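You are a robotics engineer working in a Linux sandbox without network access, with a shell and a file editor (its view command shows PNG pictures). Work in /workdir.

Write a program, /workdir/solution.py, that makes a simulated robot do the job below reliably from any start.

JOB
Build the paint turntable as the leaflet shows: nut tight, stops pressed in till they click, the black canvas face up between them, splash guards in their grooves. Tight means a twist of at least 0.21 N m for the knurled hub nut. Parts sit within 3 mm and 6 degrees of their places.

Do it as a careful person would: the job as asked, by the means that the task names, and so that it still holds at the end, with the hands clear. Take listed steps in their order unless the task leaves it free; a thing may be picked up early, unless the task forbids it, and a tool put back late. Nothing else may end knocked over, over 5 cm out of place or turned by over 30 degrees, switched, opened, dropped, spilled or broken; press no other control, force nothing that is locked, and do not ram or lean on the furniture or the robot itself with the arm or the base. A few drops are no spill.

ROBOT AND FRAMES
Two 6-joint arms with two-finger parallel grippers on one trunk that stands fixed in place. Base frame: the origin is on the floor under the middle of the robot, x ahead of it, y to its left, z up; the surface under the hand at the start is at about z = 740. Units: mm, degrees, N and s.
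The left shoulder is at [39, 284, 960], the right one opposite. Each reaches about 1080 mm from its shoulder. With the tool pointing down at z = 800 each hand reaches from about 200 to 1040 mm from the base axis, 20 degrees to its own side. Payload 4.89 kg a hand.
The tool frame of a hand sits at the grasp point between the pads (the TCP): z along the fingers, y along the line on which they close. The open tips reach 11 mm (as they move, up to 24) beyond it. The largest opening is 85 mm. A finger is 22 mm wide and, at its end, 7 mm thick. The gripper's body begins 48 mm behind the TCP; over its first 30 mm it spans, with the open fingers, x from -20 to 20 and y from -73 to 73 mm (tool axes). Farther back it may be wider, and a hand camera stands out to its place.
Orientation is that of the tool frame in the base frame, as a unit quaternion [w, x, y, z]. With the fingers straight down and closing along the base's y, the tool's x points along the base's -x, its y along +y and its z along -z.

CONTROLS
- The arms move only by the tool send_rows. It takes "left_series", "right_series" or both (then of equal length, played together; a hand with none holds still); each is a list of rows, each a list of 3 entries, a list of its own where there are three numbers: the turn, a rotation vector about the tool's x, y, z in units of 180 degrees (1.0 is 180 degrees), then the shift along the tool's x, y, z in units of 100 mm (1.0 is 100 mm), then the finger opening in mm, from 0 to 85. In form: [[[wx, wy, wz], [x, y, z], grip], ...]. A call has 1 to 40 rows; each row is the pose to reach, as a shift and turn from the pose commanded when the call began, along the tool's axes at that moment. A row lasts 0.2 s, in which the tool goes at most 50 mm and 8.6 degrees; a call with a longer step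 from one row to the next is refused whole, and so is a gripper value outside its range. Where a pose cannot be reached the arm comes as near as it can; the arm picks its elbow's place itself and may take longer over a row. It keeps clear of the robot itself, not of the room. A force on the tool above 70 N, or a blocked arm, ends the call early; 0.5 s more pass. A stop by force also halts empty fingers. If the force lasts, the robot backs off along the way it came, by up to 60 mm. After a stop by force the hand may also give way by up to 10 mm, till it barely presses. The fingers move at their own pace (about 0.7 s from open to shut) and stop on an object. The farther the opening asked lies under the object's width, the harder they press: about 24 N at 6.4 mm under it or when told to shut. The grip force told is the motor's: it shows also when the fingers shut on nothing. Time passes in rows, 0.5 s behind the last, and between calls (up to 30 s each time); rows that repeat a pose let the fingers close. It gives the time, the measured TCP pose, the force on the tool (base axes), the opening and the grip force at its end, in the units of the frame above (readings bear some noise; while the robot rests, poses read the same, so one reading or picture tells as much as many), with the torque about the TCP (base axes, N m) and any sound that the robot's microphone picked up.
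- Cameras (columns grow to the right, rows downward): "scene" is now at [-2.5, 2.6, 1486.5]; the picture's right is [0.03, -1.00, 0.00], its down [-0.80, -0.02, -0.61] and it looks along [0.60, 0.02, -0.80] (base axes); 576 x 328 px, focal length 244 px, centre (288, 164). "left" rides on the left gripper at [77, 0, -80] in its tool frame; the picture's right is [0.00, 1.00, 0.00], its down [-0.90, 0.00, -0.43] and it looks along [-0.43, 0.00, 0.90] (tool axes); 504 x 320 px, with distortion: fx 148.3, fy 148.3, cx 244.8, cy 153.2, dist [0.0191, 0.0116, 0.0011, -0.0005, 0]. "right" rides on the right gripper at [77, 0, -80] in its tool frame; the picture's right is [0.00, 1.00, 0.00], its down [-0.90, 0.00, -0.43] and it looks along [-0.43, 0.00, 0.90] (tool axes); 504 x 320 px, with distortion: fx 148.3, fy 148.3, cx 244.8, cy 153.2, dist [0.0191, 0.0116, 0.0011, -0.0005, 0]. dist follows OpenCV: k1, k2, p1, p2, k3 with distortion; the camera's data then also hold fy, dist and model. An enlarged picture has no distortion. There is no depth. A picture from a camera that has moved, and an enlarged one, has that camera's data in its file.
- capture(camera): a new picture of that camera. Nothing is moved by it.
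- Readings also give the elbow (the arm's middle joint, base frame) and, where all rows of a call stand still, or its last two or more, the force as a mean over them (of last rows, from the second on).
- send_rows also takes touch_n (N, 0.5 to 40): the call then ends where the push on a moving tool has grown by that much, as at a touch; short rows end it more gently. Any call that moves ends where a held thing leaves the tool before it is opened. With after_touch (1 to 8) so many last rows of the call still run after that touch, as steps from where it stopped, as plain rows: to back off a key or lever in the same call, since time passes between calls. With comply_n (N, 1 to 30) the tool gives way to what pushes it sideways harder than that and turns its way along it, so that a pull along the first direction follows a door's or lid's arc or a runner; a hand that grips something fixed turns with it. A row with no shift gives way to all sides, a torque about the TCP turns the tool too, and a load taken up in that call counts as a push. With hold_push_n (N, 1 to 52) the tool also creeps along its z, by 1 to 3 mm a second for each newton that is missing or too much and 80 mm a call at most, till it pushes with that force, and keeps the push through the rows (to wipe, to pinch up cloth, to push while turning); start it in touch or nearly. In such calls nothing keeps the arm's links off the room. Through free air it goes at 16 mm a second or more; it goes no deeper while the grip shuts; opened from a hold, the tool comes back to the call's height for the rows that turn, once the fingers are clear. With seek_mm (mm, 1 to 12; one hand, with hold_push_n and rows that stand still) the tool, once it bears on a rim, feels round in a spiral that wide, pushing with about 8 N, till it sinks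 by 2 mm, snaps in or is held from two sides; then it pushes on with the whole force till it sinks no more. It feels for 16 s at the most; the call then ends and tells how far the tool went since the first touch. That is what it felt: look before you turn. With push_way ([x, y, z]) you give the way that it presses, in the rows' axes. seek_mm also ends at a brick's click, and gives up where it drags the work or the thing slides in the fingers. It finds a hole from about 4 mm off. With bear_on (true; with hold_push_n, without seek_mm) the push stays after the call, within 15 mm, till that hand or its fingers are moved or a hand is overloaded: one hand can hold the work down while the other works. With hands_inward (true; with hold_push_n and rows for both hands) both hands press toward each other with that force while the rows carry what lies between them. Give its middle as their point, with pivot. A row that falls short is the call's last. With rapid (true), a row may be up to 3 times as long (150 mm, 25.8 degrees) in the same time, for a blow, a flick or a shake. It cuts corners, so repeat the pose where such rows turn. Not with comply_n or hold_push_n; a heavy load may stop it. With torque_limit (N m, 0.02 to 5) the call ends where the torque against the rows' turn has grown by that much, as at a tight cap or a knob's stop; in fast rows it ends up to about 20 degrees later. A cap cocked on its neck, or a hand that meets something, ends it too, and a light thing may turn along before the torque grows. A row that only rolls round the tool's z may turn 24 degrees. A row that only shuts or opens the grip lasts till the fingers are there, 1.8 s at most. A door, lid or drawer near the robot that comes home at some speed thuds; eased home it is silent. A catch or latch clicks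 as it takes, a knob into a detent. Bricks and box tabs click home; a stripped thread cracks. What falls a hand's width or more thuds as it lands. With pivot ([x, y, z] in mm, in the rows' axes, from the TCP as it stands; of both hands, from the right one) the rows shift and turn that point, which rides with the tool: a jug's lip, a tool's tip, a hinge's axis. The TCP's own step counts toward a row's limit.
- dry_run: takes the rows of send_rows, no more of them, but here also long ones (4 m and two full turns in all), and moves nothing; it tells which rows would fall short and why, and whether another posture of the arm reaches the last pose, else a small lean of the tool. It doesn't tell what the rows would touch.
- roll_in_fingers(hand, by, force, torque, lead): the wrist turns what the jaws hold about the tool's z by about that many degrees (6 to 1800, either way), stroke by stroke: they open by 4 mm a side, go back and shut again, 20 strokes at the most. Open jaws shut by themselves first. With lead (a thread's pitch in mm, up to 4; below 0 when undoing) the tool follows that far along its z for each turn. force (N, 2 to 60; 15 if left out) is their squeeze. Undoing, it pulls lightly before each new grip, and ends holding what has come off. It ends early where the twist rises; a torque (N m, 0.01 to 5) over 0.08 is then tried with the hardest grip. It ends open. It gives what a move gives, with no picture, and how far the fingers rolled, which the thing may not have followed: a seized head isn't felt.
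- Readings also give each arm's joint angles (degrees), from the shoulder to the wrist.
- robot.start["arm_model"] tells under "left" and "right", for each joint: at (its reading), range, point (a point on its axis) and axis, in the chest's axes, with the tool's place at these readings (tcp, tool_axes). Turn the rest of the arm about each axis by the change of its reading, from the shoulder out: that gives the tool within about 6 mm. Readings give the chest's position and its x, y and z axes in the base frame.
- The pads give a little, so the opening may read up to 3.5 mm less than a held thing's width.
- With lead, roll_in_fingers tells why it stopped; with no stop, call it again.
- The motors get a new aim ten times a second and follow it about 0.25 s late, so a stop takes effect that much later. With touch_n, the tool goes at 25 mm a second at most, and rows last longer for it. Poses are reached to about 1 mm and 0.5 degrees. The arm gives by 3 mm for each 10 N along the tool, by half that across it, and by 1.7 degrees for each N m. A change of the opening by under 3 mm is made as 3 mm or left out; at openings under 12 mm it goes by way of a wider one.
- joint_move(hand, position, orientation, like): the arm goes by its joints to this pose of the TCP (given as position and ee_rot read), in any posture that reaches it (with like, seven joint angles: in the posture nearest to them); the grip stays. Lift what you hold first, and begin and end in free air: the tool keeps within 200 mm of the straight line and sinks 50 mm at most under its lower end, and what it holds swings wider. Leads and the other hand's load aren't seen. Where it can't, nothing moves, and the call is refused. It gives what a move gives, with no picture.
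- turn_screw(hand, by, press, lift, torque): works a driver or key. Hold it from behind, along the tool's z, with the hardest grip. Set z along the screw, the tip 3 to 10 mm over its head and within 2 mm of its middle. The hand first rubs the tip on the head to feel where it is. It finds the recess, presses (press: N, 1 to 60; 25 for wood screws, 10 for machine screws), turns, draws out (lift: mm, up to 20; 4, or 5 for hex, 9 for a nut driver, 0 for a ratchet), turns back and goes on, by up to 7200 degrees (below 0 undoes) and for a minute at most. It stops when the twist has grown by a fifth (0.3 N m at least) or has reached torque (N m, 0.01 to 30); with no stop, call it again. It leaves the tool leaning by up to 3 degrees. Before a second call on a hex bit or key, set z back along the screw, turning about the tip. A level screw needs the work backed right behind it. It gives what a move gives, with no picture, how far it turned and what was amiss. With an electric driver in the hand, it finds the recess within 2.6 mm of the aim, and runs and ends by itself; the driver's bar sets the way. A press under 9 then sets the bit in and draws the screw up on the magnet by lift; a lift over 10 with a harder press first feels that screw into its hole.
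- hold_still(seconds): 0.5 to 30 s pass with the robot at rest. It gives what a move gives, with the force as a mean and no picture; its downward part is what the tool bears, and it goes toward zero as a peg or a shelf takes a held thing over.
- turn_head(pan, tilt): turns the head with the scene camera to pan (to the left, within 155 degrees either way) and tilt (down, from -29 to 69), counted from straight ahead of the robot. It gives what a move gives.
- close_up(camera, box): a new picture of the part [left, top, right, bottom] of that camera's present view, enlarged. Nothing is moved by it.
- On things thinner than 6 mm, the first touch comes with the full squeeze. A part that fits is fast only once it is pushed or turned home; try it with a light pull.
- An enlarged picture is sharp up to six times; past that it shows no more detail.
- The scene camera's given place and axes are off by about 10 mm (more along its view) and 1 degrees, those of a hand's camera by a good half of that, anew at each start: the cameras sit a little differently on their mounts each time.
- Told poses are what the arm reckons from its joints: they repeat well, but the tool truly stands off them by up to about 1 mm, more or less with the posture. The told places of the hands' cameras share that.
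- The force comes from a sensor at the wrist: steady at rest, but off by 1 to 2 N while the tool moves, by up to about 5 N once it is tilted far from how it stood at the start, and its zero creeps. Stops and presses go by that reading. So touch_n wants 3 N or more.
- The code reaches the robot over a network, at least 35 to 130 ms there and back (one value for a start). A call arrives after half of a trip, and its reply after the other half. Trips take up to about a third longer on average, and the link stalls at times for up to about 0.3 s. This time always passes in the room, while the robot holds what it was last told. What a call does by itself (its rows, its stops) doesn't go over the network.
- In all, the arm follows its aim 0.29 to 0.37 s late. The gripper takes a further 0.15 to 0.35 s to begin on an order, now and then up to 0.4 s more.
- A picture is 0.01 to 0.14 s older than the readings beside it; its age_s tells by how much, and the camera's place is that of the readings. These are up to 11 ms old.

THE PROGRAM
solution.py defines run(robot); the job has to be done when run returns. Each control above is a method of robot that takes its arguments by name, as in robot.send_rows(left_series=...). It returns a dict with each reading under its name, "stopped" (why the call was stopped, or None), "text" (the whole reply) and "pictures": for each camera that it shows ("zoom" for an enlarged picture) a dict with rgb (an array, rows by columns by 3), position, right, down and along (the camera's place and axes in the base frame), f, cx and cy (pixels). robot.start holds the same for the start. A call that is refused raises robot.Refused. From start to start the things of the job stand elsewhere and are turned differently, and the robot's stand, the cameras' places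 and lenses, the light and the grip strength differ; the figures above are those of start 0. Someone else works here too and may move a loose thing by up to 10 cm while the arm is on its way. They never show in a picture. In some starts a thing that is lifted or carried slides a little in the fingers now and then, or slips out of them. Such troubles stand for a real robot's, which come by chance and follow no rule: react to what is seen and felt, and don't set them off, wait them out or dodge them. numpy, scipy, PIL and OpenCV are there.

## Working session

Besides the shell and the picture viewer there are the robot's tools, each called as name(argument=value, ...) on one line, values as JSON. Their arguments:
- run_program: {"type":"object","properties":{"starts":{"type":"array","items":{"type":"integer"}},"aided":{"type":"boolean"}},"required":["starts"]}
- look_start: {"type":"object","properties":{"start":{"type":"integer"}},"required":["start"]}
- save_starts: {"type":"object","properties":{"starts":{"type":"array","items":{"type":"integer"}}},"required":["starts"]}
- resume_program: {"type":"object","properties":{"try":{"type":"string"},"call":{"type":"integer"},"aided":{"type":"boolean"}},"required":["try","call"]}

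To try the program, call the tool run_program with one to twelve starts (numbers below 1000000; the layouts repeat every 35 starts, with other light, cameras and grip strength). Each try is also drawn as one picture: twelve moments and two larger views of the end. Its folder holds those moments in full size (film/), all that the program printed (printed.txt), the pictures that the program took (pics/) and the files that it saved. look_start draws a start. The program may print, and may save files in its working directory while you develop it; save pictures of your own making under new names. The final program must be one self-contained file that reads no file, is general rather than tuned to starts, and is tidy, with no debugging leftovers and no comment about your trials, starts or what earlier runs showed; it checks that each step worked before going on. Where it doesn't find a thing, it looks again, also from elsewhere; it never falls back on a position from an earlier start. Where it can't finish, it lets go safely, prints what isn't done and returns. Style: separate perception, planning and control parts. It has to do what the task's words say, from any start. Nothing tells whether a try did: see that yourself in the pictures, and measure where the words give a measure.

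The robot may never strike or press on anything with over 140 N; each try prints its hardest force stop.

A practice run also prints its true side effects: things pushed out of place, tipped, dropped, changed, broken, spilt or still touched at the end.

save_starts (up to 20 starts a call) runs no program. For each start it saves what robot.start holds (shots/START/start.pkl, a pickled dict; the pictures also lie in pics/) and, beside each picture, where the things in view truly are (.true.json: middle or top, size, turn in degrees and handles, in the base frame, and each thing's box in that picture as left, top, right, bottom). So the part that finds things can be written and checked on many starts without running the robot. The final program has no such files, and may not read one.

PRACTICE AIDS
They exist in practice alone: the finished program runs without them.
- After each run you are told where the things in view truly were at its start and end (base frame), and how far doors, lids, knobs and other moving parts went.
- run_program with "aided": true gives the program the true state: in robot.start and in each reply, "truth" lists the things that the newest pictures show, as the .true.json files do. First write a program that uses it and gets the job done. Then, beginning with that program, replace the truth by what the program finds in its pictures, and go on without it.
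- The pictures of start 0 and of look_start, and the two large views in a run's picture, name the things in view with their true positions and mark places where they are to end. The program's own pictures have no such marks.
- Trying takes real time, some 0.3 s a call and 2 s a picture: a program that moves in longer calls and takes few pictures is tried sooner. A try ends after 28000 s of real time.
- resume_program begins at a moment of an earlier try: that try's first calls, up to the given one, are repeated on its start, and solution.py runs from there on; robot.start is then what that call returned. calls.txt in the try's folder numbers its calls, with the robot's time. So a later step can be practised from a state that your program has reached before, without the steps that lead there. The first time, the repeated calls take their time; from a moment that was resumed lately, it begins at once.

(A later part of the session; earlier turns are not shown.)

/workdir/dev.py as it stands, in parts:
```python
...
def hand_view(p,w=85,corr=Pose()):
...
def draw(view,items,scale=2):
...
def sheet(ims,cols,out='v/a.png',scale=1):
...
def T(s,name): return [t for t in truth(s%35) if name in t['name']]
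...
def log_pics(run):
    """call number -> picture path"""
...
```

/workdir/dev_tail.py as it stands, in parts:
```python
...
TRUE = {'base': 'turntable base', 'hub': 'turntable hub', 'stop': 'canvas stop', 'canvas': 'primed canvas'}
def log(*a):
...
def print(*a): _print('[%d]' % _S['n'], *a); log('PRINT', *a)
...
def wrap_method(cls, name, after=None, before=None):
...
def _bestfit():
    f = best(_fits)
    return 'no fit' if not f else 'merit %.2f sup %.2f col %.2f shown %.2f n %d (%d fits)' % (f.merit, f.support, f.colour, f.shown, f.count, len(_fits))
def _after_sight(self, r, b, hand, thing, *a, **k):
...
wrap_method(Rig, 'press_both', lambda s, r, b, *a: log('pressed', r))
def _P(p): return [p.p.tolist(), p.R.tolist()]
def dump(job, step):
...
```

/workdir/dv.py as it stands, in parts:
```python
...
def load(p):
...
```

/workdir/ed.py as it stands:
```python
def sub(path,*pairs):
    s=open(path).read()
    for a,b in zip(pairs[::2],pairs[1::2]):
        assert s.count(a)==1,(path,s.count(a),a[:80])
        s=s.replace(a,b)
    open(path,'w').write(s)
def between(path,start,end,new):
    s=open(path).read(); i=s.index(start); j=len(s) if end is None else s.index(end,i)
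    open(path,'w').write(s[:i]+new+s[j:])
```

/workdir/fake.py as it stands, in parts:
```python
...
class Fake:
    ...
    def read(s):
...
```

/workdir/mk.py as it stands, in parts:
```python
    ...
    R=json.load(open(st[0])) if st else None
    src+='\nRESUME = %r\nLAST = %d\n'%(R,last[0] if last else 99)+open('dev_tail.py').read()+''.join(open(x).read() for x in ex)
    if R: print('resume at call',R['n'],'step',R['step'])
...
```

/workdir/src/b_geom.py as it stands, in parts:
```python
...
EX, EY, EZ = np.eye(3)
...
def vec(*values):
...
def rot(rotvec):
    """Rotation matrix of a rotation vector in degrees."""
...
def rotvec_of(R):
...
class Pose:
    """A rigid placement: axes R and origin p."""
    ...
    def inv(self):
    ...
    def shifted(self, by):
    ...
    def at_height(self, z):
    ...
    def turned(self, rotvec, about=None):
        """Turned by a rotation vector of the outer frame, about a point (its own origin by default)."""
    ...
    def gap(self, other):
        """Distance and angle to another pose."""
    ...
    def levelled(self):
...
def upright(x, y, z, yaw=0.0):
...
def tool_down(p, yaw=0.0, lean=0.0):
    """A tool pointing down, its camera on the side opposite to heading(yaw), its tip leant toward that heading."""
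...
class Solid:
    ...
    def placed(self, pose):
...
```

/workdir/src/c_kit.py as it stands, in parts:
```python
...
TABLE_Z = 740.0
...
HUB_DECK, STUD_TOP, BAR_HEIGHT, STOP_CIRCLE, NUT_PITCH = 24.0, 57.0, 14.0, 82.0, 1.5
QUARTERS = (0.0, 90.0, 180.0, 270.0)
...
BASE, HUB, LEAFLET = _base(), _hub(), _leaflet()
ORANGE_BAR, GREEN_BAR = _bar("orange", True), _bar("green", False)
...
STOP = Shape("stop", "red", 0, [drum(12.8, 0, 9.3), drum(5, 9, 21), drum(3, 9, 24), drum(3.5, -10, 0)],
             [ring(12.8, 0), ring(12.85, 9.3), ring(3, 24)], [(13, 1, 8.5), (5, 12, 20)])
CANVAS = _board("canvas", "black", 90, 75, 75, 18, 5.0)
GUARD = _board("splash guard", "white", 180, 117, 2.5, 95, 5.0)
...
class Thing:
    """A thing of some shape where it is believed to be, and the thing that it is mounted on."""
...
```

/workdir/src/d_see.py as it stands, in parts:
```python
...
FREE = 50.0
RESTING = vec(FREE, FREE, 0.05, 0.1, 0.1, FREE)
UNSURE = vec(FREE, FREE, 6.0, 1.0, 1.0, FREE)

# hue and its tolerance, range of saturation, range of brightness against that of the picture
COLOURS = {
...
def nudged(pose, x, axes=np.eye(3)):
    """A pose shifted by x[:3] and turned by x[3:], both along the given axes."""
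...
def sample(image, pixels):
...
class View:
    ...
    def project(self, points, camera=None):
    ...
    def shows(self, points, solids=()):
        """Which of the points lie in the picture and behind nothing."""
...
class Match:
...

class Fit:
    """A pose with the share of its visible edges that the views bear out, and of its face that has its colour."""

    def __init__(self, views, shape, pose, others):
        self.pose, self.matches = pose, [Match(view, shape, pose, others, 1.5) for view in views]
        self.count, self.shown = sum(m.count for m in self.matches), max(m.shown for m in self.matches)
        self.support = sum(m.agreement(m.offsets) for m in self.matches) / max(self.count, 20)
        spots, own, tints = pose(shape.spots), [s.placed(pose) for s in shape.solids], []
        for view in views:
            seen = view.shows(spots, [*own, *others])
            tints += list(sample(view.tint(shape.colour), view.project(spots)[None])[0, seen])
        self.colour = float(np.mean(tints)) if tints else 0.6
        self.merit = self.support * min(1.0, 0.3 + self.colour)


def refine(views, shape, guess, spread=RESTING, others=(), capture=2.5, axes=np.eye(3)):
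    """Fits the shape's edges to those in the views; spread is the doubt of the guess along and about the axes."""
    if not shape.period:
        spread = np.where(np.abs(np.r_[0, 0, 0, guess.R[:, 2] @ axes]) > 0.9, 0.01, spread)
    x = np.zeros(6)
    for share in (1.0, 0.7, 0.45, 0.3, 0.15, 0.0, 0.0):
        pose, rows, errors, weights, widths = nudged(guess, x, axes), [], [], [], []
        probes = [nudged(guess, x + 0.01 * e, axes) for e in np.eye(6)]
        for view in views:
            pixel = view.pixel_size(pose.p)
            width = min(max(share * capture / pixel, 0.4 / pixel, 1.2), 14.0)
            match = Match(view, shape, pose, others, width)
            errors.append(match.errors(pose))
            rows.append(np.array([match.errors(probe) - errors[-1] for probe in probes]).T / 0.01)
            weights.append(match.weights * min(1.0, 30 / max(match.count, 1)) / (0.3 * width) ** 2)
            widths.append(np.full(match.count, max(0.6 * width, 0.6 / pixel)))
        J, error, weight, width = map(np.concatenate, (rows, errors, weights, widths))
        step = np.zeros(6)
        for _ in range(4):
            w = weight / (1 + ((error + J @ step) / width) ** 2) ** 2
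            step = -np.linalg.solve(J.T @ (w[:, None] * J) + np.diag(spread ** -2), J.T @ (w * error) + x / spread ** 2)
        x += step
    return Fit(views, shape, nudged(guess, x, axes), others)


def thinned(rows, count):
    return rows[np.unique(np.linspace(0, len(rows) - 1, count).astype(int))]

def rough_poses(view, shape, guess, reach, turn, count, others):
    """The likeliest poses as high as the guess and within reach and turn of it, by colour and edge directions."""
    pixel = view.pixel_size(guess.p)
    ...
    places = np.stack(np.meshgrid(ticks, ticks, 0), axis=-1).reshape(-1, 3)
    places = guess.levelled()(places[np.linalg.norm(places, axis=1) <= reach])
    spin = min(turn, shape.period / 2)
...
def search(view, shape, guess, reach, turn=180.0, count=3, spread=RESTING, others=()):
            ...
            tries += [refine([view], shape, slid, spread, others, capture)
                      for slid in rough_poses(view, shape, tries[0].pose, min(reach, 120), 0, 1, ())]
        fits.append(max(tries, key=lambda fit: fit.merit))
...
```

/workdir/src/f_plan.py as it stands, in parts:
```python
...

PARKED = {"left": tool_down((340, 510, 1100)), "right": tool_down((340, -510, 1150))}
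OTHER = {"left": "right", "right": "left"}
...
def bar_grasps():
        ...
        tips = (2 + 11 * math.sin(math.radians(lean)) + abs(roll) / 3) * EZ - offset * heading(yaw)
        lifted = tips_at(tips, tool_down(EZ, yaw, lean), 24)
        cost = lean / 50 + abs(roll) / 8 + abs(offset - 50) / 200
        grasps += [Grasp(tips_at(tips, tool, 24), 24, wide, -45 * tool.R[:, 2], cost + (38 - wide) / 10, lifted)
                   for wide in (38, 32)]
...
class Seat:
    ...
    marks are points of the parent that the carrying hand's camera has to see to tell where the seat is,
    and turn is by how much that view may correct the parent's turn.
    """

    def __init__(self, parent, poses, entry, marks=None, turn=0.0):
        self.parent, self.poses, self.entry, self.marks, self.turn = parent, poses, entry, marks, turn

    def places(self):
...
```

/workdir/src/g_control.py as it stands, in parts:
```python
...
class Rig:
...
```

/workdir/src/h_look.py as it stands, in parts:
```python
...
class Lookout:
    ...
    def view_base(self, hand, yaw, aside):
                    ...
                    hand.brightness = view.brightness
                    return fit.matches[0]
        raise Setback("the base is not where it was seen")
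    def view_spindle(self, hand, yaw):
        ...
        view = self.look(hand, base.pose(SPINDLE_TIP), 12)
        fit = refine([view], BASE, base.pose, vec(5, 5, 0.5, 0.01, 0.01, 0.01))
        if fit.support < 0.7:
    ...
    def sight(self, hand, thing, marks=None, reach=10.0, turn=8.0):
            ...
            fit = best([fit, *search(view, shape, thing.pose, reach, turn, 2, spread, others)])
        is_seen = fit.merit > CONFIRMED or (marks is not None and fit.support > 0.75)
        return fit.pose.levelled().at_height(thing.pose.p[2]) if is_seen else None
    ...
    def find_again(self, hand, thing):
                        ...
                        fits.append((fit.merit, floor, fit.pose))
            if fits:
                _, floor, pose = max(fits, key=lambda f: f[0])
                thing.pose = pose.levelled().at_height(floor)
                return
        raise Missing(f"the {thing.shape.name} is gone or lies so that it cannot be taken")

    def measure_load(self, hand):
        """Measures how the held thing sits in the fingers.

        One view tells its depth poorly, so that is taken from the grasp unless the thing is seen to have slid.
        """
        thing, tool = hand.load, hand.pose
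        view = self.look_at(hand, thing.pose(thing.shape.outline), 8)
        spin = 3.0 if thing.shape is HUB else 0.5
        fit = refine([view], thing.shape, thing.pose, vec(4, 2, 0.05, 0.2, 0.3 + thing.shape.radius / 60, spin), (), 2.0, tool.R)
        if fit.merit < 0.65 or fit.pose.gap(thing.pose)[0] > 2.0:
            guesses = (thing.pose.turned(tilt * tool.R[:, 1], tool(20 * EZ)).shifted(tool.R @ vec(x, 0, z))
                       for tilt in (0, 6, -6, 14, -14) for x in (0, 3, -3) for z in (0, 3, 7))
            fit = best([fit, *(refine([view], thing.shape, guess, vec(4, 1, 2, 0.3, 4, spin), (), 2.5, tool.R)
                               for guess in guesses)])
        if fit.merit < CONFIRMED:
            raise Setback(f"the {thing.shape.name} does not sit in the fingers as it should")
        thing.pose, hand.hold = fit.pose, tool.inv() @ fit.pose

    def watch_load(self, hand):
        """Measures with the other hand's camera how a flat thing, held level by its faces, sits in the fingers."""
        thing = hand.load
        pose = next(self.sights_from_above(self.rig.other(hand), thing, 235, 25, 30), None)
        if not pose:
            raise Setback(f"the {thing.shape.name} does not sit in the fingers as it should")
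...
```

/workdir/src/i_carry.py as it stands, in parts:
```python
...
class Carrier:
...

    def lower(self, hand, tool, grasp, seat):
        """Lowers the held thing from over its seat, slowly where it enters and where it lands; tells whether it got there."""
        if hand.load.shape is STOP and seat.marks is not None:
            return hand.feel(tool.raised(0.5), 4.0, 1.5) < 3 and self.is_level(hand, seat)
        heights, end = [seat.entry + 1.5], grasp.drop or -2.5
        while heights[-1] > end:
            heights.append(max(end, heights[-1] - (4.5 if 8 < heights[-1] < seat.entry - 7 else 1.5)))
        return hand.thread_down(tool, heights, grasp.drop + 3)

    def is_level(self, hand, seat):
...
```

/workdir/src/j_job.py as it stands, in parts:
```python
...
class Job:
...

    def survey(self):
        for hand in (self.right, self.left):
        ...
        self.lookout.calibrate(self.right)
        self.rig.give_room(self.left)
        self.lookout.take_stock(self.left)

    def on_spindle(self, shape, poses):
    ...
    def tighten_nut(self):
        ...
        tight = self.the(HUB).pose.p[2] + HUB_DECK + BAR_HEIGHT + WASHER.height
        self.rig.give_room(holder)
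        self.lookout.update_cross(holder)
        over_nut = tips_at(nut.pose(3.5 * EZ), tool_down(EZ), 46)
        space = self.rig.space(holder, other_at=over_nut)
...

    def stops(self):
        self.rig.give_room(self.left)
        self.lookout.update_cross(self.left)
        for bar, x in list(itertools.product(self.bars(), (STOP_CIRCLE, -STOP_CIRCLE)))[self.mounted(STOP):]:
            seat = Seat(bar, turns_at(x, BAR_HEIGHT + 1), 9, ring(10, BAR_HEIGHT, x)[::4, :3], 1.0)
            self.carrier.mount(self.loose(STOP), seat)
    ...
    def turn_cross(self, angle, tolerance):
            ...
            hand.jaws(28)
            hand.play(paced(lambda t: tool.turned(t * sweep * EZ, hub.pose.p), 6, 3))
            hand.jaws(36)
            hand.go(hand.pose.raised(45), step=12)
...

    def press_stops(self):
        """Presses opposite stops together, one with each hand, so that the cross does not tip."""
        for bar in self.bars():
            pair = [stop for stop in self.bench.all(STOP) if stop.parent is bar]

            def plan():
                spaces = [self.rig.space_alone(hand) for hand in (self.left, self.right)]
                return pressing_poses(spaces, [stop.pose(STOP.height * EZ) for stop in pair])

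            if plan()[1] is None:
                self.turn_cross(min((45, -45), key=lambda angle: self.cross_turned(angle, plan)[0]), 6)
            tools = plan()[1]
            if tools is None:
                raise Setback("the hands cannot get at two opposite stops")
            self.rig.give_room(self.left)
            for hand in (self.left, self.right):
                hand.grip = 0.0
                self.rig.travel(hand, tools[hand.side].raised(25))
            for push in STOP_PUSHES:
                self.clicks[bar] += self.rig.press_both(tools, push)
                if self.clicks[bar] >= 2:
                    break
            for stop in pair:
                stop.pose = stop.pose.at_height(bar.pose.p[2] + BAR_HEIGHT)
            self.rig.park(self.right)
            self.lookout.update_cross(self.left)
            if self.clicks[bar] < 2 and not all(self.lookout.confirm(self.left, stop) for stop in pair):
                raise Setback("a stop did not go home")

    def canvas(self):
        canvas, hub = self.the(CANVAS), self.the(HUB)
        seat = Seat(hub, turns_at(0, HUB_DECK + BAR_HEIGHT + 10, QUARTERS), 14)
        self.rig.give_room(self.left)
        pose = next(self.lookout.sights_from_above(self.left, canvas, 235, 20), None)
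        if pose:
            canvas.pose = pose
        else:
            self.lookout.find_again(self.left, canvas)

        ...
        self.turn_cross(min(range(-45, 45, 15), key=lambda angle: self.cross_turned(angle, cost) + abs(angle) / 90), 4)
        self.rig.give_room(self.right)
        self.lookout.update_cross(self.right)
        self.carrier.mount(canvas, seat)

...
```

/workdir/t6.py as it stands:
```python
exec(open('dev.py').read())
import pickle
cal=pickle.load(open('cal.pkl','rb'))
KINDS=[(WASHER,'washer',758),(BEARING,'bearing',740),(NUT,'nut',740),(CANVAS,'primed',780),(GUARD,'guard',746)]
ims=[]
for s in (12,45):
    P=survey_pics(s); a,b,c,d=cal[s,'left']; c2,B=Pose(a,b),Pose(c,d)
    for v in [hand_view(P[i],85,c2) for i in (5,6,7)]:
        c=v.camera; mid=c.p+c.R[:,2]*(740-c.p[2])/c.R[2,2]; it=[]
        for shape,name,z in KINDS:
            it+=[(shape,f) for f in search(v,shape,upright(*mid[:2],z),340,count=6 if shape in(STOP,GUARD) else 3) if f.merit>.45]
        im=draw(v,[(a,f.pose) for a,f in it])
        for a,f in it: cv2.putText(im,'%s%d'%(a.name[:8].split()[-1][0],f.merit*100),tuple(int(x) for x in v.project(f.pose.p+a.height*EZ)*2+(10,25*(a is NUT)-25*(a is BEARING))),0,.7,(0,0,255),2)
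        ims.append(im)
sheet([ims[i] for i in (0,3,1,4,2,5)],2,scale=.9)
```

```bash
cd /workdir && cp -r src src_026 && python3 - <<'EOF'
from ed import *
between('src/d_see.py','class Fit:','def thinned(','''class Fit:
    """A pose with the share of its visible edges that the view bears out, and of its face that has its colour.

    Both are judged where the shape appears to be, which may be a little nearer or farther than it is.
    """

    def __init__(self, view, shape, pose, others, apparent):
        self.pose, self.match = pose, Match(view, shape, apparent, others, 1.5)
        self.count, self.shown = self.match.count, self.match.shown
        self.support = self.match.agreement(self.match.offsets) / max(self.count, 20)
        spots = apparent(shape.spots)
        seen = view.shows(spots, [*(s.placed(apparent) for s in shape.solids), *others])
        self.colour = sample(view.tint(shape.colour), view.project(spots)[None])[0, seen].mean() if seen.any() else 0.6
        self.merit = self.support * min(1.0, 0.3 + self.colour)


def refine(view, shape, guess, spread=RESTING, others=(), capture=2.5, axes=np.eye(3)):
    """Fits the shape's edges to those in the view; spread is the doubt of the guess along and about the axes.

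    A seventh unknown slides the shape along the line of sight, as blur and glare change how large it looks.
    """
    if not shape.period:
        spread = np.where(np.abs(np.r_[0, 0, 0, guess.R[:, 2] @ axes]) > 0.9, 0.01, spread)
    points = guess(shape.edges[::3, :3])
    seen = view.shows(points, others)
    sight_line = points[seen if seen.any() else ...].mean(axis=0) - view.camera.p
    x, spread = np.zeros(7), np.r_[spread, SIZE_DOUBT]

    def apparent(x):
        return nudged(guess, x[:6], axes).shifted(x[6] / 100 * sight_line)

    for share in (1.0, 0.7, 0.45, 0.3, 0.15, 0.0, 0.0):
        pose = apparent(x)
        pixel = view.pixel_size(pose.p)
        width = min(max(share * capture / pixel, 0.4 / pixel, 1.2), 14.0)
        match = Match(view, shape, pose, others, width)
        error, step = match.errors(pose), np.zeros(7)
        J = np.array([match.errors(apparent(x + 0.01 * e)) - error for e in np.eye(7)]).T / 0.01
        weight = match.weights * min(1.0, 30 / max(match.count, 1)) / (0.3 * width) ** 2
        for _ in range(4):
            w = weight / (1 + ((error + J @ step) / (0.6 * max(width, 1 / pixel))) ** 2) ** 2
            step = -np.linalg.solve(J.T @ (w[:, None] * J) + np.diag(spread ** -2), J.T @ (w * error) + x / spread ** 2)
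        x += step
    return Fit(view, shape, nudged(guess, x[:6], axes), others, apparent(x))


''')
sub('src/d_see.py','''UNSURE = vec(FREE, FREE, 6.0, 1.0, 1.0, FREE)
''','''UNSURE = vec(FREE, FREE, 6.0, 1.0, 1.0, FREE)
SIZE_DOUBT = 0.7  # per cent
''',
'''def rough_poses(view, shape, guess, reach, turn, count, others):
    """The likeliest poses as high as the guess and within reach and turn of it, by colour and edge directions."""''',
'''def rough_poses(view, shape, guess, reach, turn, count, others, aside=math.inf):
    """The likeliest poses as high as the guess and within reach and turn of it, by colour and edge directions."""''',
'''places[np.linalg.norm(places, axis=1) <= reach])''','''places[(np.linalg.norm(places, axis=1) <= reach) & (np.abs(places[:, 1]) < aside)])''',
'min(reach, 120), 0, 1, ())]','min(reach, 120), 0, 1, (), 5.0)]')
import re
for f in ('d_see','h_look'):
    s=open(f'src/{f}.py').read(); s=s.replace('refine([view], ','refine(view, ').replace('fit.matches[0]','fit.match'); open(f'src/{f}.py','w').write(s)
between('src/h_look.py','    def measure_load(','    def watch_load(','''    def measure_load(self, hand):
        """Measures how the held thing sits in the fingers.

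        One view tells its depth poorly, so that is taken from the grasp unless the thing is seen to have slid.
        """
        thing, tool = hand.load, hand.pose
        view = self.look_at(hand, thing.pose(thing.shape.outline), 8)
        spin = 3.0 if thing.shape is HUB else 0.5

        def loosely(guess):
            return refine(view, thing.shape, guess, vec(4, 1, 3, 2, 5, spin), (), 2.5, tool.R)

        fit = refine(view, thing.shape, thing.pose, vec(4, 2, 0.05, 0.2, 0.3 + thing.shape.radius / 60, spin), (), 2.0,
                     tool.R)
        if fit.support < max(0.65, loosely(fit.pose).support - 0.04) or fit.pose.gap(thing.pose)[0] > 2.0:
            slid = max((loosely(thing.pose.turned(tilt * tool.R[:, 1], tool(10 * EZ)).shifted(tool.R @ vec(x, 0, z)))
                        for tilt in (0, 6, -6, 14, -14) for x in (0, 3, -3) for z in (0, 3, 7)), key=lambda f: f.support)
            fit = slid if slid.support > fit.support + 0.04 else fit
        if fit.support < CONFIRMED:
            raise Setback(f"the {thing.shape.name} does not sit in the fingers as it should")
        thing.pose, hand.hold = fit.pose, tool.inv() @ fit.pose

''')
sub('src/h_look.py','fit.support > 0.75)','fit.support > 0.62)')
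sub('src/f_plan.py','''        lifted = tips_at(tips, tool_down(EZ, yaw, lean), 24)
''','','cost + (38 - wide) / 10, lifted)','cost + (38 - wide) / 10)')
EOF
cat > t26.py <<'EOF'
exec(open('t17.py').read().split("\nif __name__")[0]); exec(''.join(open('src/'+f).read() for f in sorted(os.listdir('src')) if f[0] in 'ghij'))
class H: pass
def test(run,c,side,shape,hold,w):
    v=hand_view(log_pics(run)[c],w,logged_mount(run,side)); h=H(); h.pose=v.tool; h.hold=hold; h.load=Thing(shape,v.tool@hold); v.brightness=.75
    L=Lookout.__new__(Lookout); L.look_at=lambda *a:v; t=time.process_time(); L.measure_load(h)
    f=refine(v,shape,h.load.pose,vec(*[.01]*6))
    print(run,c,shape.name,h.hold.p-hold.p,rotvec_of(h.hold.R@hold.R.T),'sup %.2f'%f.support,h.load.pose.p,'tilt %.1f'%h.load.pose.tilt,'%.1fs'%(time.process_time()-t)); return draw(v,[(shape,h.load.pose)])
ims=[]
g=GRASPS[STOP][0]
for run,c,s in (('026_start12',357,'right'),('026_start12',367,'right'),('026_start12',204,'left'),('026_start12',250,'left'),('026_start1',215,'right'),('026_start1',232,'left'),('026_start1',270,'right')): im=test(run,c,s,STOP,g.tool.inv(),26); ims+=[im]*(c==357)
for run,c,s,sh in (('026_start0',115,'right',GREEN_BAR),('026_start1',118,'right',ORANGE_BAR),('026_start1',136,'right',GREEN_BAR),('026_start12',103,'left',ORANGE_BAR),('026_start12',124,'left',GREEN_BAR),('026_start0',97,'right',ORANGE_BAR)):
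    v=hand_view(log_pics(run)[c],24,logged_mount(run,s)); t=T(int(run[9:]),'turntable base')[0]['centre']
    lean=math.degrees(math.acos(-v.tool.R[2,2]))
    g=min([g for g in GRASPS[sh] if abs(g.tool.R[2,1])<.01],key=lambda g:np.linalg.norm((v.tool@g.tool.inv()).p[:2]-t[:2])+(v.tool@g.tool.inv()).tilt)
    ims.append(test(run,c,s,sh,g.tool.inv(),24))
sheet(ims[:6],3,scale=.55)
v=hand_view(log_pics('026_start1')[306],0,logged_mount('026_start1','left')); f=refine(v,CANVAS,upright(1025,-30,780,0)); print(f.support,f.pose.p)
EOF
python3 t26.py; python3 t24.py .86 | tail -2 | cut -c1-500
```

```text
026_start12 357 stop [1.86 0.32 1.27] [-3.34  7.9   0.  ] sup 0.94 [681.05 169.14 823.89] tilt 8.6 1.0s
026_start12 367 stop [1.99 0.31 1.08] [-3.22  7.87  0.17] sup 0.94 [679.95 169.3  824.29] tilt 6.4 0.9s
026_start12 204 stop [ 0.93 -0.27 -0.  ] [-0.52  0.25  0.  ] sup 0.97 [737.64  89.85 822.07] tilt 0.4 0.1s
026_start12 250 stop [-0.07 -0.24 -0.01] [-0.04 -0.15 -0.  ] sup 0.97 [575.98  86.62 821.29] tilt 0.3 0.1s
026_start1 215 stop [-0.18  0.01 -0.  ] [ 0.35 -0.42  0.  ] sup 0.98 [ 783.68 -150.87  824.51] tilt 0.6 0.1s
026_start1 232 stop [0.49 0.05 0.  ] [-0.1  -0.02 -0.  ] sup 0.97 [ 618.86 -140.27  824.33] tilt 0.0 0.1s
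026_start1 270 stop [1.31 0.09 0.  ] [ 0.18 -0.05  0.  ] sup 0.95 [ 697.29 -226.87  824.97] tilt 0.4 0.1s
026_start0 115 green cross arm [2.67 1.05 3.87] [-5.7   0.68  0.17] sup 0.71 [715.23  10.86 833.71] tilt 5.8 0.8s
026_start1 118 orange cross arm [2.39 2.49 3.34] [-6.77  0.71  0.33] sup 0.77 [ 700.8  -142.67  833.17] tilt 6.7 1.0s
026_start1 136 green cross arm [1.52 0.78 4.15] [-5.4   1.57  0.5 ] sup 0.65 [ 700.55 -145.76  832.32] tilt 5.9 1.4s
026_start12 103 orange cross arm [ 1.84 -0.    0.  ] [ 0.02  0.9  -0.26] sup 0.65 [657.47  89.32 830.87] tilt 0.4 0.1s
026_start12 124 green cross arm [-1.01 -0.1  -0.  ] [-0.02  0.37 -0.03] sup 0.84 [653.96  84.9  830.92] tilt 0.2 0.1s
026_start0 97 orange cross arm [2.1  0.03 0.01] [-0.    0.16 -0.03] sup 0.87 [714.25  11.51 833.43] tilt 0.0 1.5s
0.8092101254281673 [1022.76  -29.78  780.  ]
42 [ 383.31 -207.79  740.  ]
[('washe', 893.0, -51.0), ('stop', 497.0, 35.0), ('hub n', 337.0, -66.0), ('green', 995.0, -264.0), ('washe', 893.0, 21.0), ('hub', 451.0, -77.0), ('thrus', 617.0, 69.0), ('stop', 443.0, 35.0), ('splas', 411.0, -187.0), ('splas', 410.0, -152.0), ('stop', 389.0, 35.0), ('orang', 981.0, -179.0), ('splas', 411.0, -258.0), ('canva', 1027.0, -29.0), ('stop', 335.0, 35.0), ('splas', 411.0, -223.0)]
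```

View /workdir/v/a.png

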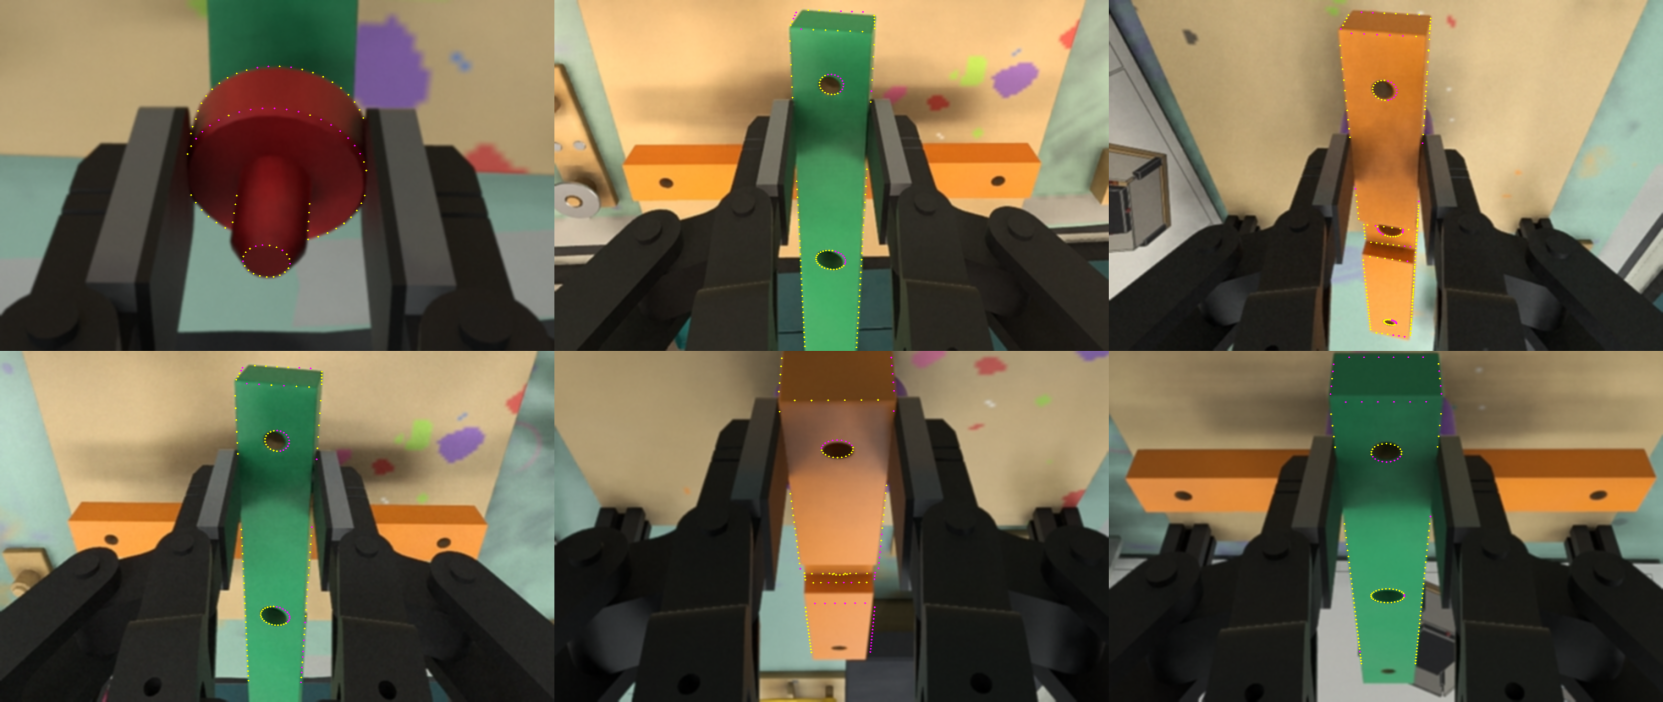

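```bash
cd /workdir && python3 - <<'EOF'
from ed import *
sub('src/h_look.py','max(0.65, loosely','max(0.8, loosely')
between('src/i_carry.py','    def lower(self',None,'''    def lower(self, hand, tool, grasp, seat):
        """Lowers the held thing, slowly where it enters its seat and where it lands; tells whether it got there."""
        heights, end = [seat.entry + 1.5], grasp.drop or -2.5
        while heights[-1] > end:
            heights.append(max(end, heights[-1] - (4.5 if 8 < heights[-1] < seat.entry - 7 else 1.5)))
        return hand.thread_down(tool, heights, grasp.drop + seat.slack)


''')
sub('src/f_plan.py','''    and turn is by how much that view may correct the parent's turn.
    """

    def __init__(self, parent, poses, entry, marks=None, turn=0.0):
        self.parent, self.poses, self.entry, self.marks, self.turn = parent, poses, entry, marks, turn
''','''    and turn is by how much that view may correct the parent's turn. A thing that stops less than slack short is in.
    """

    def __init__(self, parent, poses, entry, marks=None, turn=0.0, slack=3.0):
        self.parent, self.poses, self.entry = parent, poses, entry
        self.marks, self.turn, self.slack = marks, turn, slack
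''')
sub('src/j_job.py','''    def stops(self):
''','''    def stops(self):
        """A peg that misses its hole tips the cross till nearly the same depth, so these seats allow little slack."""
''','[::4, :3], 1.0)','[::4, :3], 1.0, 0.3)')
EOF
python3 t26.py | sed -n 11p
cat > t27.py <<'EOF'
exec(open('t20.py').read().rsplit('\nif __name__',1)[0])
R,j=from_state('runs/026_start12/state_09.json'); b=j.bench
b.move(b.base,upright(675.4,88.8,740,-5.6))
v=hand_view(log_pics('026_start12')[428],26); v0=hand_view(log_pics('026_start12')[344],26)
h=j.right; stop=min(b.all(STOP),key=lambda t:t.pose.p[0]); goal=v0.tool.at_height(804)
R.q['right']=solve_joints('right',v.tool.raised(6)); R.q['left']=solve_joints('left',PARKED['left']); j.rig.link.readings.update(R.read())
h.load=stop; h.hold=GRASPS[STOP][0].tool.inv(); sp=j.rig.space(h)
print(R.q['right'],sp.joints(goal),sp.gaps(sp.joints(goal),h.balls()).min())
for g in (goal,goal.turned(7*goal.R[:,1]),goal.turned(-7*goal.R[:,1])):
    try: print(sp.route(h.joints,g,h.balls(),h.hold.R[:,2]))
    except NoWay as e: print(e,sp.joints(g),[sp.raised(g,z) for z in (850,900)],sp.gaps(sp.joints(g),h.balls()).min())
EOF
python3 t27.py
```

```text
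026_start12 103 orange cross arm [ 3.58 -0.28  2.33] [-0.    3.23  0.07] sup 0.93 [656.66  89.03 828.08] tilt 2.7 0.9s
[ 33.46  53.84  54.67 114.72  86.12 -53.12] [ 59.84  39.34  88.9  128.21  90.14  59.7 ] 13.930539615319727
[array([ 33.46,  53.23,  54.01, 113.45,  86.12, -53.12]), array([ 59.84,  34.38,  86.24, 120.6 ,  90.14,  59.7 ]), array([ 59.84,  39.34,  88.9 , 128.21,  90.14,  59.7 ])]
[array([ 33.46,  51.67,  51.65, 109.54,  86.12, -53.12]), array([ 57.72,  33.14,  81.75, 111.11,  84.24,  57.4 ]), array([ 57.72,  40.09,  86.62, 122.92,  84.24,  57.4 ])]
[array([ 33.46,  53.23,  54.01, 113.45,  86.12, -53.12]), array([ 62.03,  33.87,  88.42, 125.58,  96.31,  61.71]), array([ 62.03,  39.04,  90.9 , 133.22,  96.31,  61.71])]
```

```bash
cd /workdir && cat >> t27.py <<'EOF'
print('--')
for rx,ry in ((-3,7),(3,-7),(-3,-7),(3,7)):
    hold0=GRASPS[STOP][0].tool.inv(); h.hold=Pose(hold0.p+vec(2,0,0),rot(vec(rx,ry,0))@hold0.R)
    g=(v0.tool@hold0).levelled().at_height(754+23)@h.hold.inv()
    try: print(rx,ry,len(sp.route(h.joints,g,h.balls(),h.hold.R[:,2])),sp.gaps(sp.joints(g),h.balls())[-1],sp.gaps(sp.raised(g,900),h.balls())[-1])
    except NoWay as e: print(e,sp.joints(g),[sp.raised(g,z) for z in (850,900)],sp.gaps(sp.joints(g),h.balls()).min())
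EOF
python3 t27.py | sed -n '/--/,$p'
```

```text
--
no free path for the right arm to [284. 234. 803.] [ 62.62  40.09  88.26 128.92  97.59  62.45] [array([ 62.62,  36.4 ,  86.55, 123.53,  97.59,  62.45]), array([ 62.62,  33.02,  83.9 , 117.5 ,  97.59,  62.45])] 10.918712058168126
3 -7 3 38.55990374339794 23.65075934251867
-3 -7 3 29.0663898806512 15.313981520485385
3 7 3 23.950729831857956 6.661718552154767
```

```bash
cd /workdir && python3 - <<'EOF'
from ed import *
sub('src/f_plan.py','tool_down((340, 510, 1100))','tool_down((340, 580, 1100))')
sub('src/h_look.py','''            if fits:
                _, floor, pose = max(fits, key=lambda f: f[0])
                thing.pose = pose.levelled().at_height(floor)
                return
''','''            for _, floor, pose in sorted(fits, key=lambda f: -f[0])[:2]:
                thing.pose = pose.levelled().at_height(floor)
                pose = next(self.sights_from_above(hand, thing, 150 + thing.shape.radius), None)
                if pose:
                    thing.pose = pose
                    return
''')
between('src/j_job.py','    def press_stops(self):','    def canvas(self):','''    def press_stops(self):
        for bar in self.bars():
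            if self.clicks[bar] < 2:
                self.press_pair(bar)

    def press_pair(self, bar):
        """Presses the stops of a bar together, one with each hand, so that the cross does not tip."""
        pair = [stop for stop in self.bench.all(STOP) if stop.parent is bar]

        def plan():
            spaces = [self.rig.space_alone(hand) for hand in (self.left, self.right)]
            return pressing_poses(spaces, [stop.pose(STOP.height * EZ) for stop in pair])

        self.see_cross(self.left)
        if plan()[1] is None:
            self.turn_cross(min((45, -45), key=lambda angle: self.cross_turned(angle, plan)[0]), 6)
        tools = plan()[1]
        if tools is None:
            raise Setback("the hands cannot get at two opposite stops")
        for side, hand in self.rig.hands.items():
            hand.grip = 0.0
            self.rig.travel(hand, tools[side].raised(25))
        for side, hand in self.rig.hands.items():
            stop = min(pair, key=lambda s: s.pose.gap(tools[side])[0])
            seen = self.lookout.sight(hand, stop)
            if not seen:
                raise Setback("a stop is not under the fingers")
            tools[side] = tools[side].shifted(seen.p - stop.pose.p)
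        for push in STOP_PUSHES:
            self.clicks[bar] += self.rig.press_both(tools, push)
            if self.clicks[bar] >= 2:
                break
        else:
            print(f"Heard {self.clicks[bar]} of 2 clicks on the {bar.shape.name}, pressing with {push} N.")
        for stop in pair:
            stop.pose = stop.pose.at_height(bar.pose.p[2] + BAR_HEIGHT)

''')
sub('src/j_job.py','''    def survey(self):''','''    def see_cross(self, hand):
        self.rig.give_room(hand)
        self.lookout.update_cross(hand)

    def survey(self):''','''        self.rig.give_room(holder)
        self.lookout.update_cross(holder)
''','''        self.see_cross(holder)
''','''        self.rig.give_room(self.left)
        self.lookout.update_cross(self.left)
        for bar, x''','''        self.see_cross(self.left)
        for bar, x''','''        self.rig.give_room(self.right)
        self.lookout.update_cross(self.right)
''','''        self.see_cross(self.right)
''','''        self.rig.give_room(self.left)
        pose = next(''','''        self.see_cross(self.left)
        pose = next(''','''            hand.play(paced(lambda t: tool.turned(t * sweep * EZ, hub.pose.p), 6, 3))
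''','''            hand.play(paced(lambda t: tool.turned(t * sweep * EZ, hub.pose.p), 6, 3), touch_n=7.0)
''')
# dev dumps
sub('dev_tail.py','''def _P(p):''','''import pickle
def _plain(o):
    if isinstance(o, Pose): return ('Pose', o.p, o.R)
    if isinstance(o, Solid): return ('Solid', o.pose.p, o.pose.R, o.half, o.is_round)
    if isinstance(o, Shape): return ('Shape', o.name)
    if isinstance(o, (list, tuple)): return [_plain(x) for x in o]
    return o
_CASES = open('cases.pkl', 'wb'); _views = []
_hl = Lookout.look
def _look2(self, *a): v = _hl(self, *a); _views[:] = [v]; return v
Lookout.look = _look2
def _case(kind, L, hand, thing, guess, **k):
    v = _views[0]
    pickle.dump(dict(kind=kind, n=_S['n'], side=hand.side, shape=thing.shape.name, guess=_plain(guess), tool=_plain(hand.pose), mount=_plain(hand.mount), brightness=v.brightness,
                     blockers=_plain(v.blockers), others=_plain(L.bench.solids([thing])), truth=_S['truth'], **k), _CASES); _CASES.flush()
wrap_method(Lookout, 'sight', lambda s, r, b, hand, thing, *a, **k: _case('sight', s, hand, thing, thing.pose, args=a, kw=k, result=_plain(r)))
wrap_method(Lookout, 'measure_load', lambda s, r, b, hand: _case('load', s, hand, hand.load, b, result=_plain(hand.load.pose)), lambda s, hand: hand.load.pose)
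def _P(p):''','''    f = best(_fits)
''','''    f = max(_fits, key=lambda f: f.support * min(1, 0.3 + f.colour), default=None)
''')
EOF
cat > x_light.py <<'EOF'

def _light(job):
    b, C, L = job.bench, job.carrier, job.lookout
    def fallen(hand, thing):
        log('FALLEN', thing.shape.name, 'from', thing.pose.p)
        p = thing.pose.p.copy(); hand.grip = 85.; b.things.remove(thing)
        hand.go(hand.pose.raised(60))
        for yaw in (0, -70):
            for v in L.view_table(hand, vec(p[0], p[1], TABLE_Z), yaw, (170, 170)):
                log('  truth', [(t['centre'], t['yaw'], t['tilt']) for t in _S['truth'] if TRUE.get(thing.shape.name, thing.shape.name) in t['name'] and 'centre' in t])
        raise Missing('fallen')
    L.find_again = fallen
    homes = [Thing(GUARD, t.pose) for t in b.all(GUARD)]
    def attempt(f, *a):
        try: f(*a)
        except (Missing, Setback) as e:
            log('FAILED', repr(e))
            if job.left.load or job.right.load: raise
    def tour(thing):
        home = Seat(Thing(thing.shape, thing.pose), [Pose()], LIFT_FREE.get(thing.shape, 0.0))
        seat = Seat(b.base, turns_at(0, 85, QUARTERS), 9)
        hand, plan = C.reach_for(thing, seat); log('tour', thing.shape.name)
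        try:
            C.take(hand, thing, plan.grasp); home.parent.pose = thing.pose.at_height(home.parent.pose.p[2]) if thing.shape is not CANVAS else home.parent.pose
            job.rig.travel(hand, plan.place.raised(15) @ hand.hold.inv())
            (L.watch_load if thing.shape is CANVAS else L.measure_load)(hand)
            if thing.shape is CANVAS:
                job.rig.give_room(hand); job.rig.travel(hand, home.parent.pose.raised(25) @ hand.hold.inv()); hand.feel(hand.pose.raised(-28), 4.0); hand.let_go(50); hand.go(hand.pose.shifted(home.parent.pose.R @ plan.grasp.back))
            else: C.set_down(hand, plan.grasp, home, home.parent.pose)
        except Slipped: fallen(hand, thing)
    for t in b.all(STOP)[:3]: attempt(tour, t)
    c = b.all(CANVAS)[0]; job.rig.give_room(job.left); c.pose = next(L.sights_from_above(job.left, c, 235, 20), c.pose); attempt(tour, c)
    attempt(job.guards)
    for t, h in zip([t for t in b.all(GUARD) if t.parent][:3], homes):
        attempt(C.mount, t, Seat(h, turns_at(0, 0, (0, 180)), 24))
Job.steps = lambda job: [('survey', job.survey), ('light', lambda: (dump(job, 1), _light(job)))]
Job.perform = lambda job, name, step: step()
EOF
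timeout 500 python3 fake.py 0 12 && python3 mk.py x_light.py
```

```text
0 23+2 22+2 21+3 34+2 24+1 29+3 20+3 27+1 85+8 34+9 79+10 25+1 107+5 | total 536+51
12 22+2 22+2 25+2 21+2 22+1 21+1 22+2 29+1 98+7 43+6 79+8 25+1 106+4 | total 540+41
```

run_program(starts=[2,8,12,10], aided=true)

```text
start 2: the program ran to its end; ended at 437 s after 277 calls; force stops 0; side effects: none; picture: runs/027_start2/film.png
truly, at the start (base frame, mm): turntable base middle [655.0, -60.0, 783.0], turned 180.0 degrees; wide washer middle [841.0, 71.0, 759.0], turned 180.0 degrees; wide washer middle [841.0, -1.0, 759.0], turned 180.0 degrees; thrust bearing middle [360.0, -46.0, 745.0], turned 95.0 degrees; turntable hub middle [459.0, -36.0, 768.0], turned 66.0 degrees; orange cross arm middle [981.0, -98.0, 747.0], turned -166.0 degrees; green cross arm middle [992.0, -226.0, 747.0], turned 144.0 degrees; black primed canvas middle [975.0, 20.0, 789.0], turned 180.0 degrees; splash guard middle [360.0, -103.0, 793.0], turned 180.0 degrees; splash guard middle [360.0, -138.0, 793.0], turned 180.0 degrees; splash guard middle [360.0, -173.0, 793.0], turned 180.0 degrees; splash guard middle [360.0, -208.0, 793.0], turned 180.0 degrees; knurled hub nut middle [261.0, 19.0, 747.0], turned 2.0 degrees; canvas stop middle [446.0, 85.0, 761.0], turned 180.0 degrees; canvas stop middle [392.0, 85.0, 761.0], turned 180.0 degrees; canvas stop middle [338.0, 85.0, 761.0], turned 180.0 degrees
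truly, at the end (base frame, mm): turntable base middle [655.0, -60.0, 783.0], turned -180.0 degrees; wide washer middle [841.0, 71.0, 759.0], turned 180.0 degrees; wide washer middle [841.0, -1.0, 759.0], turned 180.0 degrees; thrust bearing middle [360.0, -46.0, 745.0], turned 95.0 degrees; turntable hub middle [459.0, -36.0, 768.0], turned 66.0 degrees; orange cross arm middle [981.0, -98.0, 747.0], turned -166.0 degrees; green cross arm middle [992.0, -226.0, 747.0], turned 144.0 degrees; black primed canvas middle [975.0, 20.0, 789.0], turned 180.0 degrees; splash guard middle [360.0, -103.0, 793.0], turned 180.0 degrees; splash guard middle [360.0, -138.0, 793.0], turned 180.0 degrees; splash guard middle [360.0, -173.0, 793.0], turned 180.0 degrees; splash guard middle [360.0, -211.0, 793.0], turned 180.0 degrees; knurled hub nut middle [261.0, 19.0, 747.0], turned 2.0 degrees; canvas stop middle [446.0, 84.0, 761.0], turned 179.0 degrees; canvas stop middle [392.0, 85.0, 761.0], turned 180.0 degrees; canvas stop middle [338.0, 85.0, 761.0], turned 180.0 degrees
[273] Stopped, as the splash guard does not go onto its seat. Not done: light.

start 8: the program ran to its end; ended at 525 s after 307 calls; force stops 0; side effects: none; picture: runs/027_start8/film.png
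truly, at the start (base frame, mm): turntable base middle [655.0, -10.0, 783.0], turned -180.0 degrees; wide washer middle [841.0, 121.0, 759.0], turned 180.0 degrees; wide washer middle [841.0, 49.0, 759.0], turned 180.0 degrees; thrust bearing middle [338.0, -231.0, 745.0], turned -34.0 degrees; turntable hub middle [399.0, 63.0, 768.0], turned 95.0 degrees; orange cross arm middle [946.0, -49.0, 747.0], turned -18.0 degrees; green cross arm middle [1045.0, -185.0, 747.0], turned -167.0 degrees; black primed canvas middle [975.0, 70.0, 789.0], turned -180.0 degrees; splash guard middle [360.0, -53.0, 793.0], turned -180.0 degrees; splash guard middle [360.0, -87.0, 793.0], turned -180.0 degrees; splash guard middle [360.0, -123.0, 793.0], turned -180.0 degrees; splash guard middle [360.0, -157.0, 793.0], turned -180.0 degrees; knurled hub nut middle [265.0, 45.0, 747.0], turned -178.0 degrees; canvas stop middle [446.0, 135.0, 761.0], turned -180.0 degrees; canvas stop middle [392.0, 135.0, 761.0], turned -180.0 degrees; canvas stop middle [338.0, 135.0, 761.0], turned -180.0 degrees
truly, at the end (base frame, mm): turntable base middle [653.0, -8.0, 783.0], turned 179.0 degrees; wide washer middle [841.0, 121.0, 759.0], turned 180.0 degrees; wide washer middle [841.0, 49.0, 759.0], turned 180.0 degrees; thrust bearing middle [338.0, -231.0, 745.0], turned -34.0 degrees; turntable hub middle [399.0, 63.0, 768.0], turned 95.0 degrees; orange cross arm middle [946.0, -49.0, 747.0], turned -18.0 degrees; green cross arm middle [1045.0, -185.0, 747.0], turned -167.0 degrees; black primed canvas middle [975.0, 70.0, 789.0], turned -180.0 degrees; splash guard middle [360.0, -51.0, 794.0], turned -180.0 degrees; splash guard middle [355.0, -88.0, 793.0], turned 180.0 degrees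; splash guard middle [655.0, 114.0, 804.0], turned 179.0 degrees; splash guard middle [776.0, -9.0, 804.0], turned 89.0 degrees; knurled hub nut middle [265.0, 45.0, 747.0], turned -178.0 degrees; canvas stop middle [445.0, 135.0, 761.0], turned -180.0 degrees; canvas stop middle [570.0, 42.0, 769.0], turned -51.0 degrees; canvas stop middle [338.0, 135.0, 761.0], turned 180.0 degrees
[303] Stopped, as the splash guard does not go onto its seat. Not done: light.

start 12: the program ran to its end; ended at 256 s after 112 calls; force stops 0; side effects: none; picture: runs/027_start12/film.png
truly, at the start (base frame, mm): turntable base middle [655.0, 90.0, 783.0], turned -180.0 degrees; wide washer middle [841.0, 221.0, 759.0], turned 180.0 degrees; wide washer middle [841.0, 149.0, 759.0], turned 180.0 degrees; thrust bearing middle [326.0, 138.0, 745.0], turned -166.0 degrees; turntable hub middle [525.0, 271.0, 768.0], turned 179.0 degrees; orange cross arm middle [979.0, 56.0, 747.0], turned 9.0 degrees; green cross arm middle [956.0, -100.0, 747.0], turned -58.0 degrees; black primed canvas middle [975.0, 170.0, 789.0], turned -180.0 degrees; splash guard middle [360.0, 47.0, 793.0], turned -180.0 degrees; splash guard middle [360.0, 13.0, 793.0], turned -180.0 degrees; splash guard middle [360.0, -23.0, 793.0], turned -180.0 degrees; splash guard middle [360.0, -57.0, 793.0], turned -180.0 degrees; knurled hub nut middle [244.0, 125.0, 747.0], turned -119.0 degrees; canvas stop middle [446.0, 235.0, 761.0], turned -180.0 degrees; canvas stop middle [392.0, 235.0, 761.0], turned -180.0 degrees; canvas stop middle [338.0, 235.0, 761.0], turned -180.0 degrees
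truly, at the end (base frame, mm): turntable base middle [655.0, 90.0, 783.0], turned -180.0 degrees; wide washer middle [841.0, 221.0, 759.0], turned 180.0 degrees; wide washer middle [841.0, 149.0, 759.0], turned 180.0 degrees; thrust bearing middle [326.0, 138.0, 745.0], turned -166.0 degrees; turntable hub middle [525.0, 271.0, 768.0], turned 179.0 degrees; orange cross arm middle [979.0, 56.0, 747.0], turned 9.0 degrees; green cross arm middle [956.0, -100.0, 747.0], turned -58.0 degrees; black primed canvas middle [652.0, 91.0, 781.0], turned 174.0 degrees; splash guard middle [360.0, 47.0, 793.0], turned -180.0 degrees; splash guard middle [360.0, 13.0, 793.0], turned -180.0 degrees; splash guard middle [360.0, -23.0, 793.0], turned -180.0 degrees; splash guard middle [360.0, -57.0, 793.0], turned -180.0 degrees; knurled hub nut middle [244.0, 125.0, 747.0], turned -119.0 degrees; canvas stop middle [446.0, 235.0, 761.0], turned 179.0 degrees; canvas stop middle [391.0, 236.0, 761.0], turned 166.0 degrees; canvas stop middle [337.0, 235.0, 761.0], turned 171.0 degrees
[108] Stopped, as the left arm does not reach [925. 261. 813.]. Not done: light.

start 10: the program ran to its end; ended at 346 s after 181 calls; force stops 0; side effects: none; picture: runs/027_start10/film.png
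truly, at the start (base frame, mm): turntable base middle [705.0, -110.0, 783.0], turned 180.0 degrees; wide washer middle [891.0, 21.0, 759.0], turned 180.0 degrees; wide washer middle [891.0, -51.0, 759.0], turned 180.0 degrees; thrust bearing middle [616.0, 69.0, 745.0], turned -73.0 degrees; turntable hub middle [449.0, -77.0, 768.0], turned -177.0 degrees; orange cross arm middle [979.0, -179.0, 747.0], turned -27.0 degrees; green cross arm middle [994.0, -264.0, 747.0], turned 0.0 degrees; black primed canvas middle [1025.0, -30.0, 789.0], turned 180.0 degrees; splash guard middle [410.0, -153.0, 793.0], turned 180.0 degrees; splash guard middle [410.0, -188.0, 793.0], turned 180.0 degrees; splash guard middle [410.0, -223.0, 793.0], turned 180.0 degrees; splash guard middle [410.0, -258.0, 793.0], turned 180.0 degrees; knurled hub nut middle [335.0, -66.0, 747.0], turned -142.0 degrees; canvas stop middle [496.0, 35.0, 761.0], turned 180.0 degrees; canvas stop middle [442.0, 35.0, 761.0], turned 180.0 degrees; canvas stop middle [388.0, 35.0, 761.0], turned 180.0 degrees
truly, at the end (base frame, mm): turntable base middle [705.0, -110.0, 783.0], turned 180.0 degrees; wide washer middle [891.0, 21.0, 759.0], turned 180.0 degrees; wide washer middle [891.0, -51.0, 759.0], turned 180.0 degrees; thrust bearing middle [616.0, 69.0, 745.0], turned -73.0 degrees; turntable hub middle [449.0, -77.0, 768.0], turned -177.0 degrees; orange cross arm middle [979.0, -179.0, 747.0], turned -27.0 degrees; green cross arm middle [994.0, -264.0, 747.0], turned 0.0 degrees; black primed canvas middle [1025.0, -30.0, 789.0], turned 180.0 degrees; splash guard middle [410.0, -153.0, 793.0], turned 180.0 degrees; splash guard middle [410.0, -188.0, 793.0], turned 180.0 degrees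; splash guard middle [410.0, -223.0, 793.0], turned 180.0 degrees; splash guard middle [415.0, -257.0, 793.0], turned 180.0 degrees; knurled hub nut middle [335.0, -66.0, 747.0], turned -142.0 degrees; canvas stop middle [496.0, 35.0, 761.0], turned -180.0 degrees; canvas stop middle [442.0, 35.0, 761.0], turned 180.0 degrees; canvas stop middle [389.0, 35.0, 761.0], turned 180.0 degrees
```

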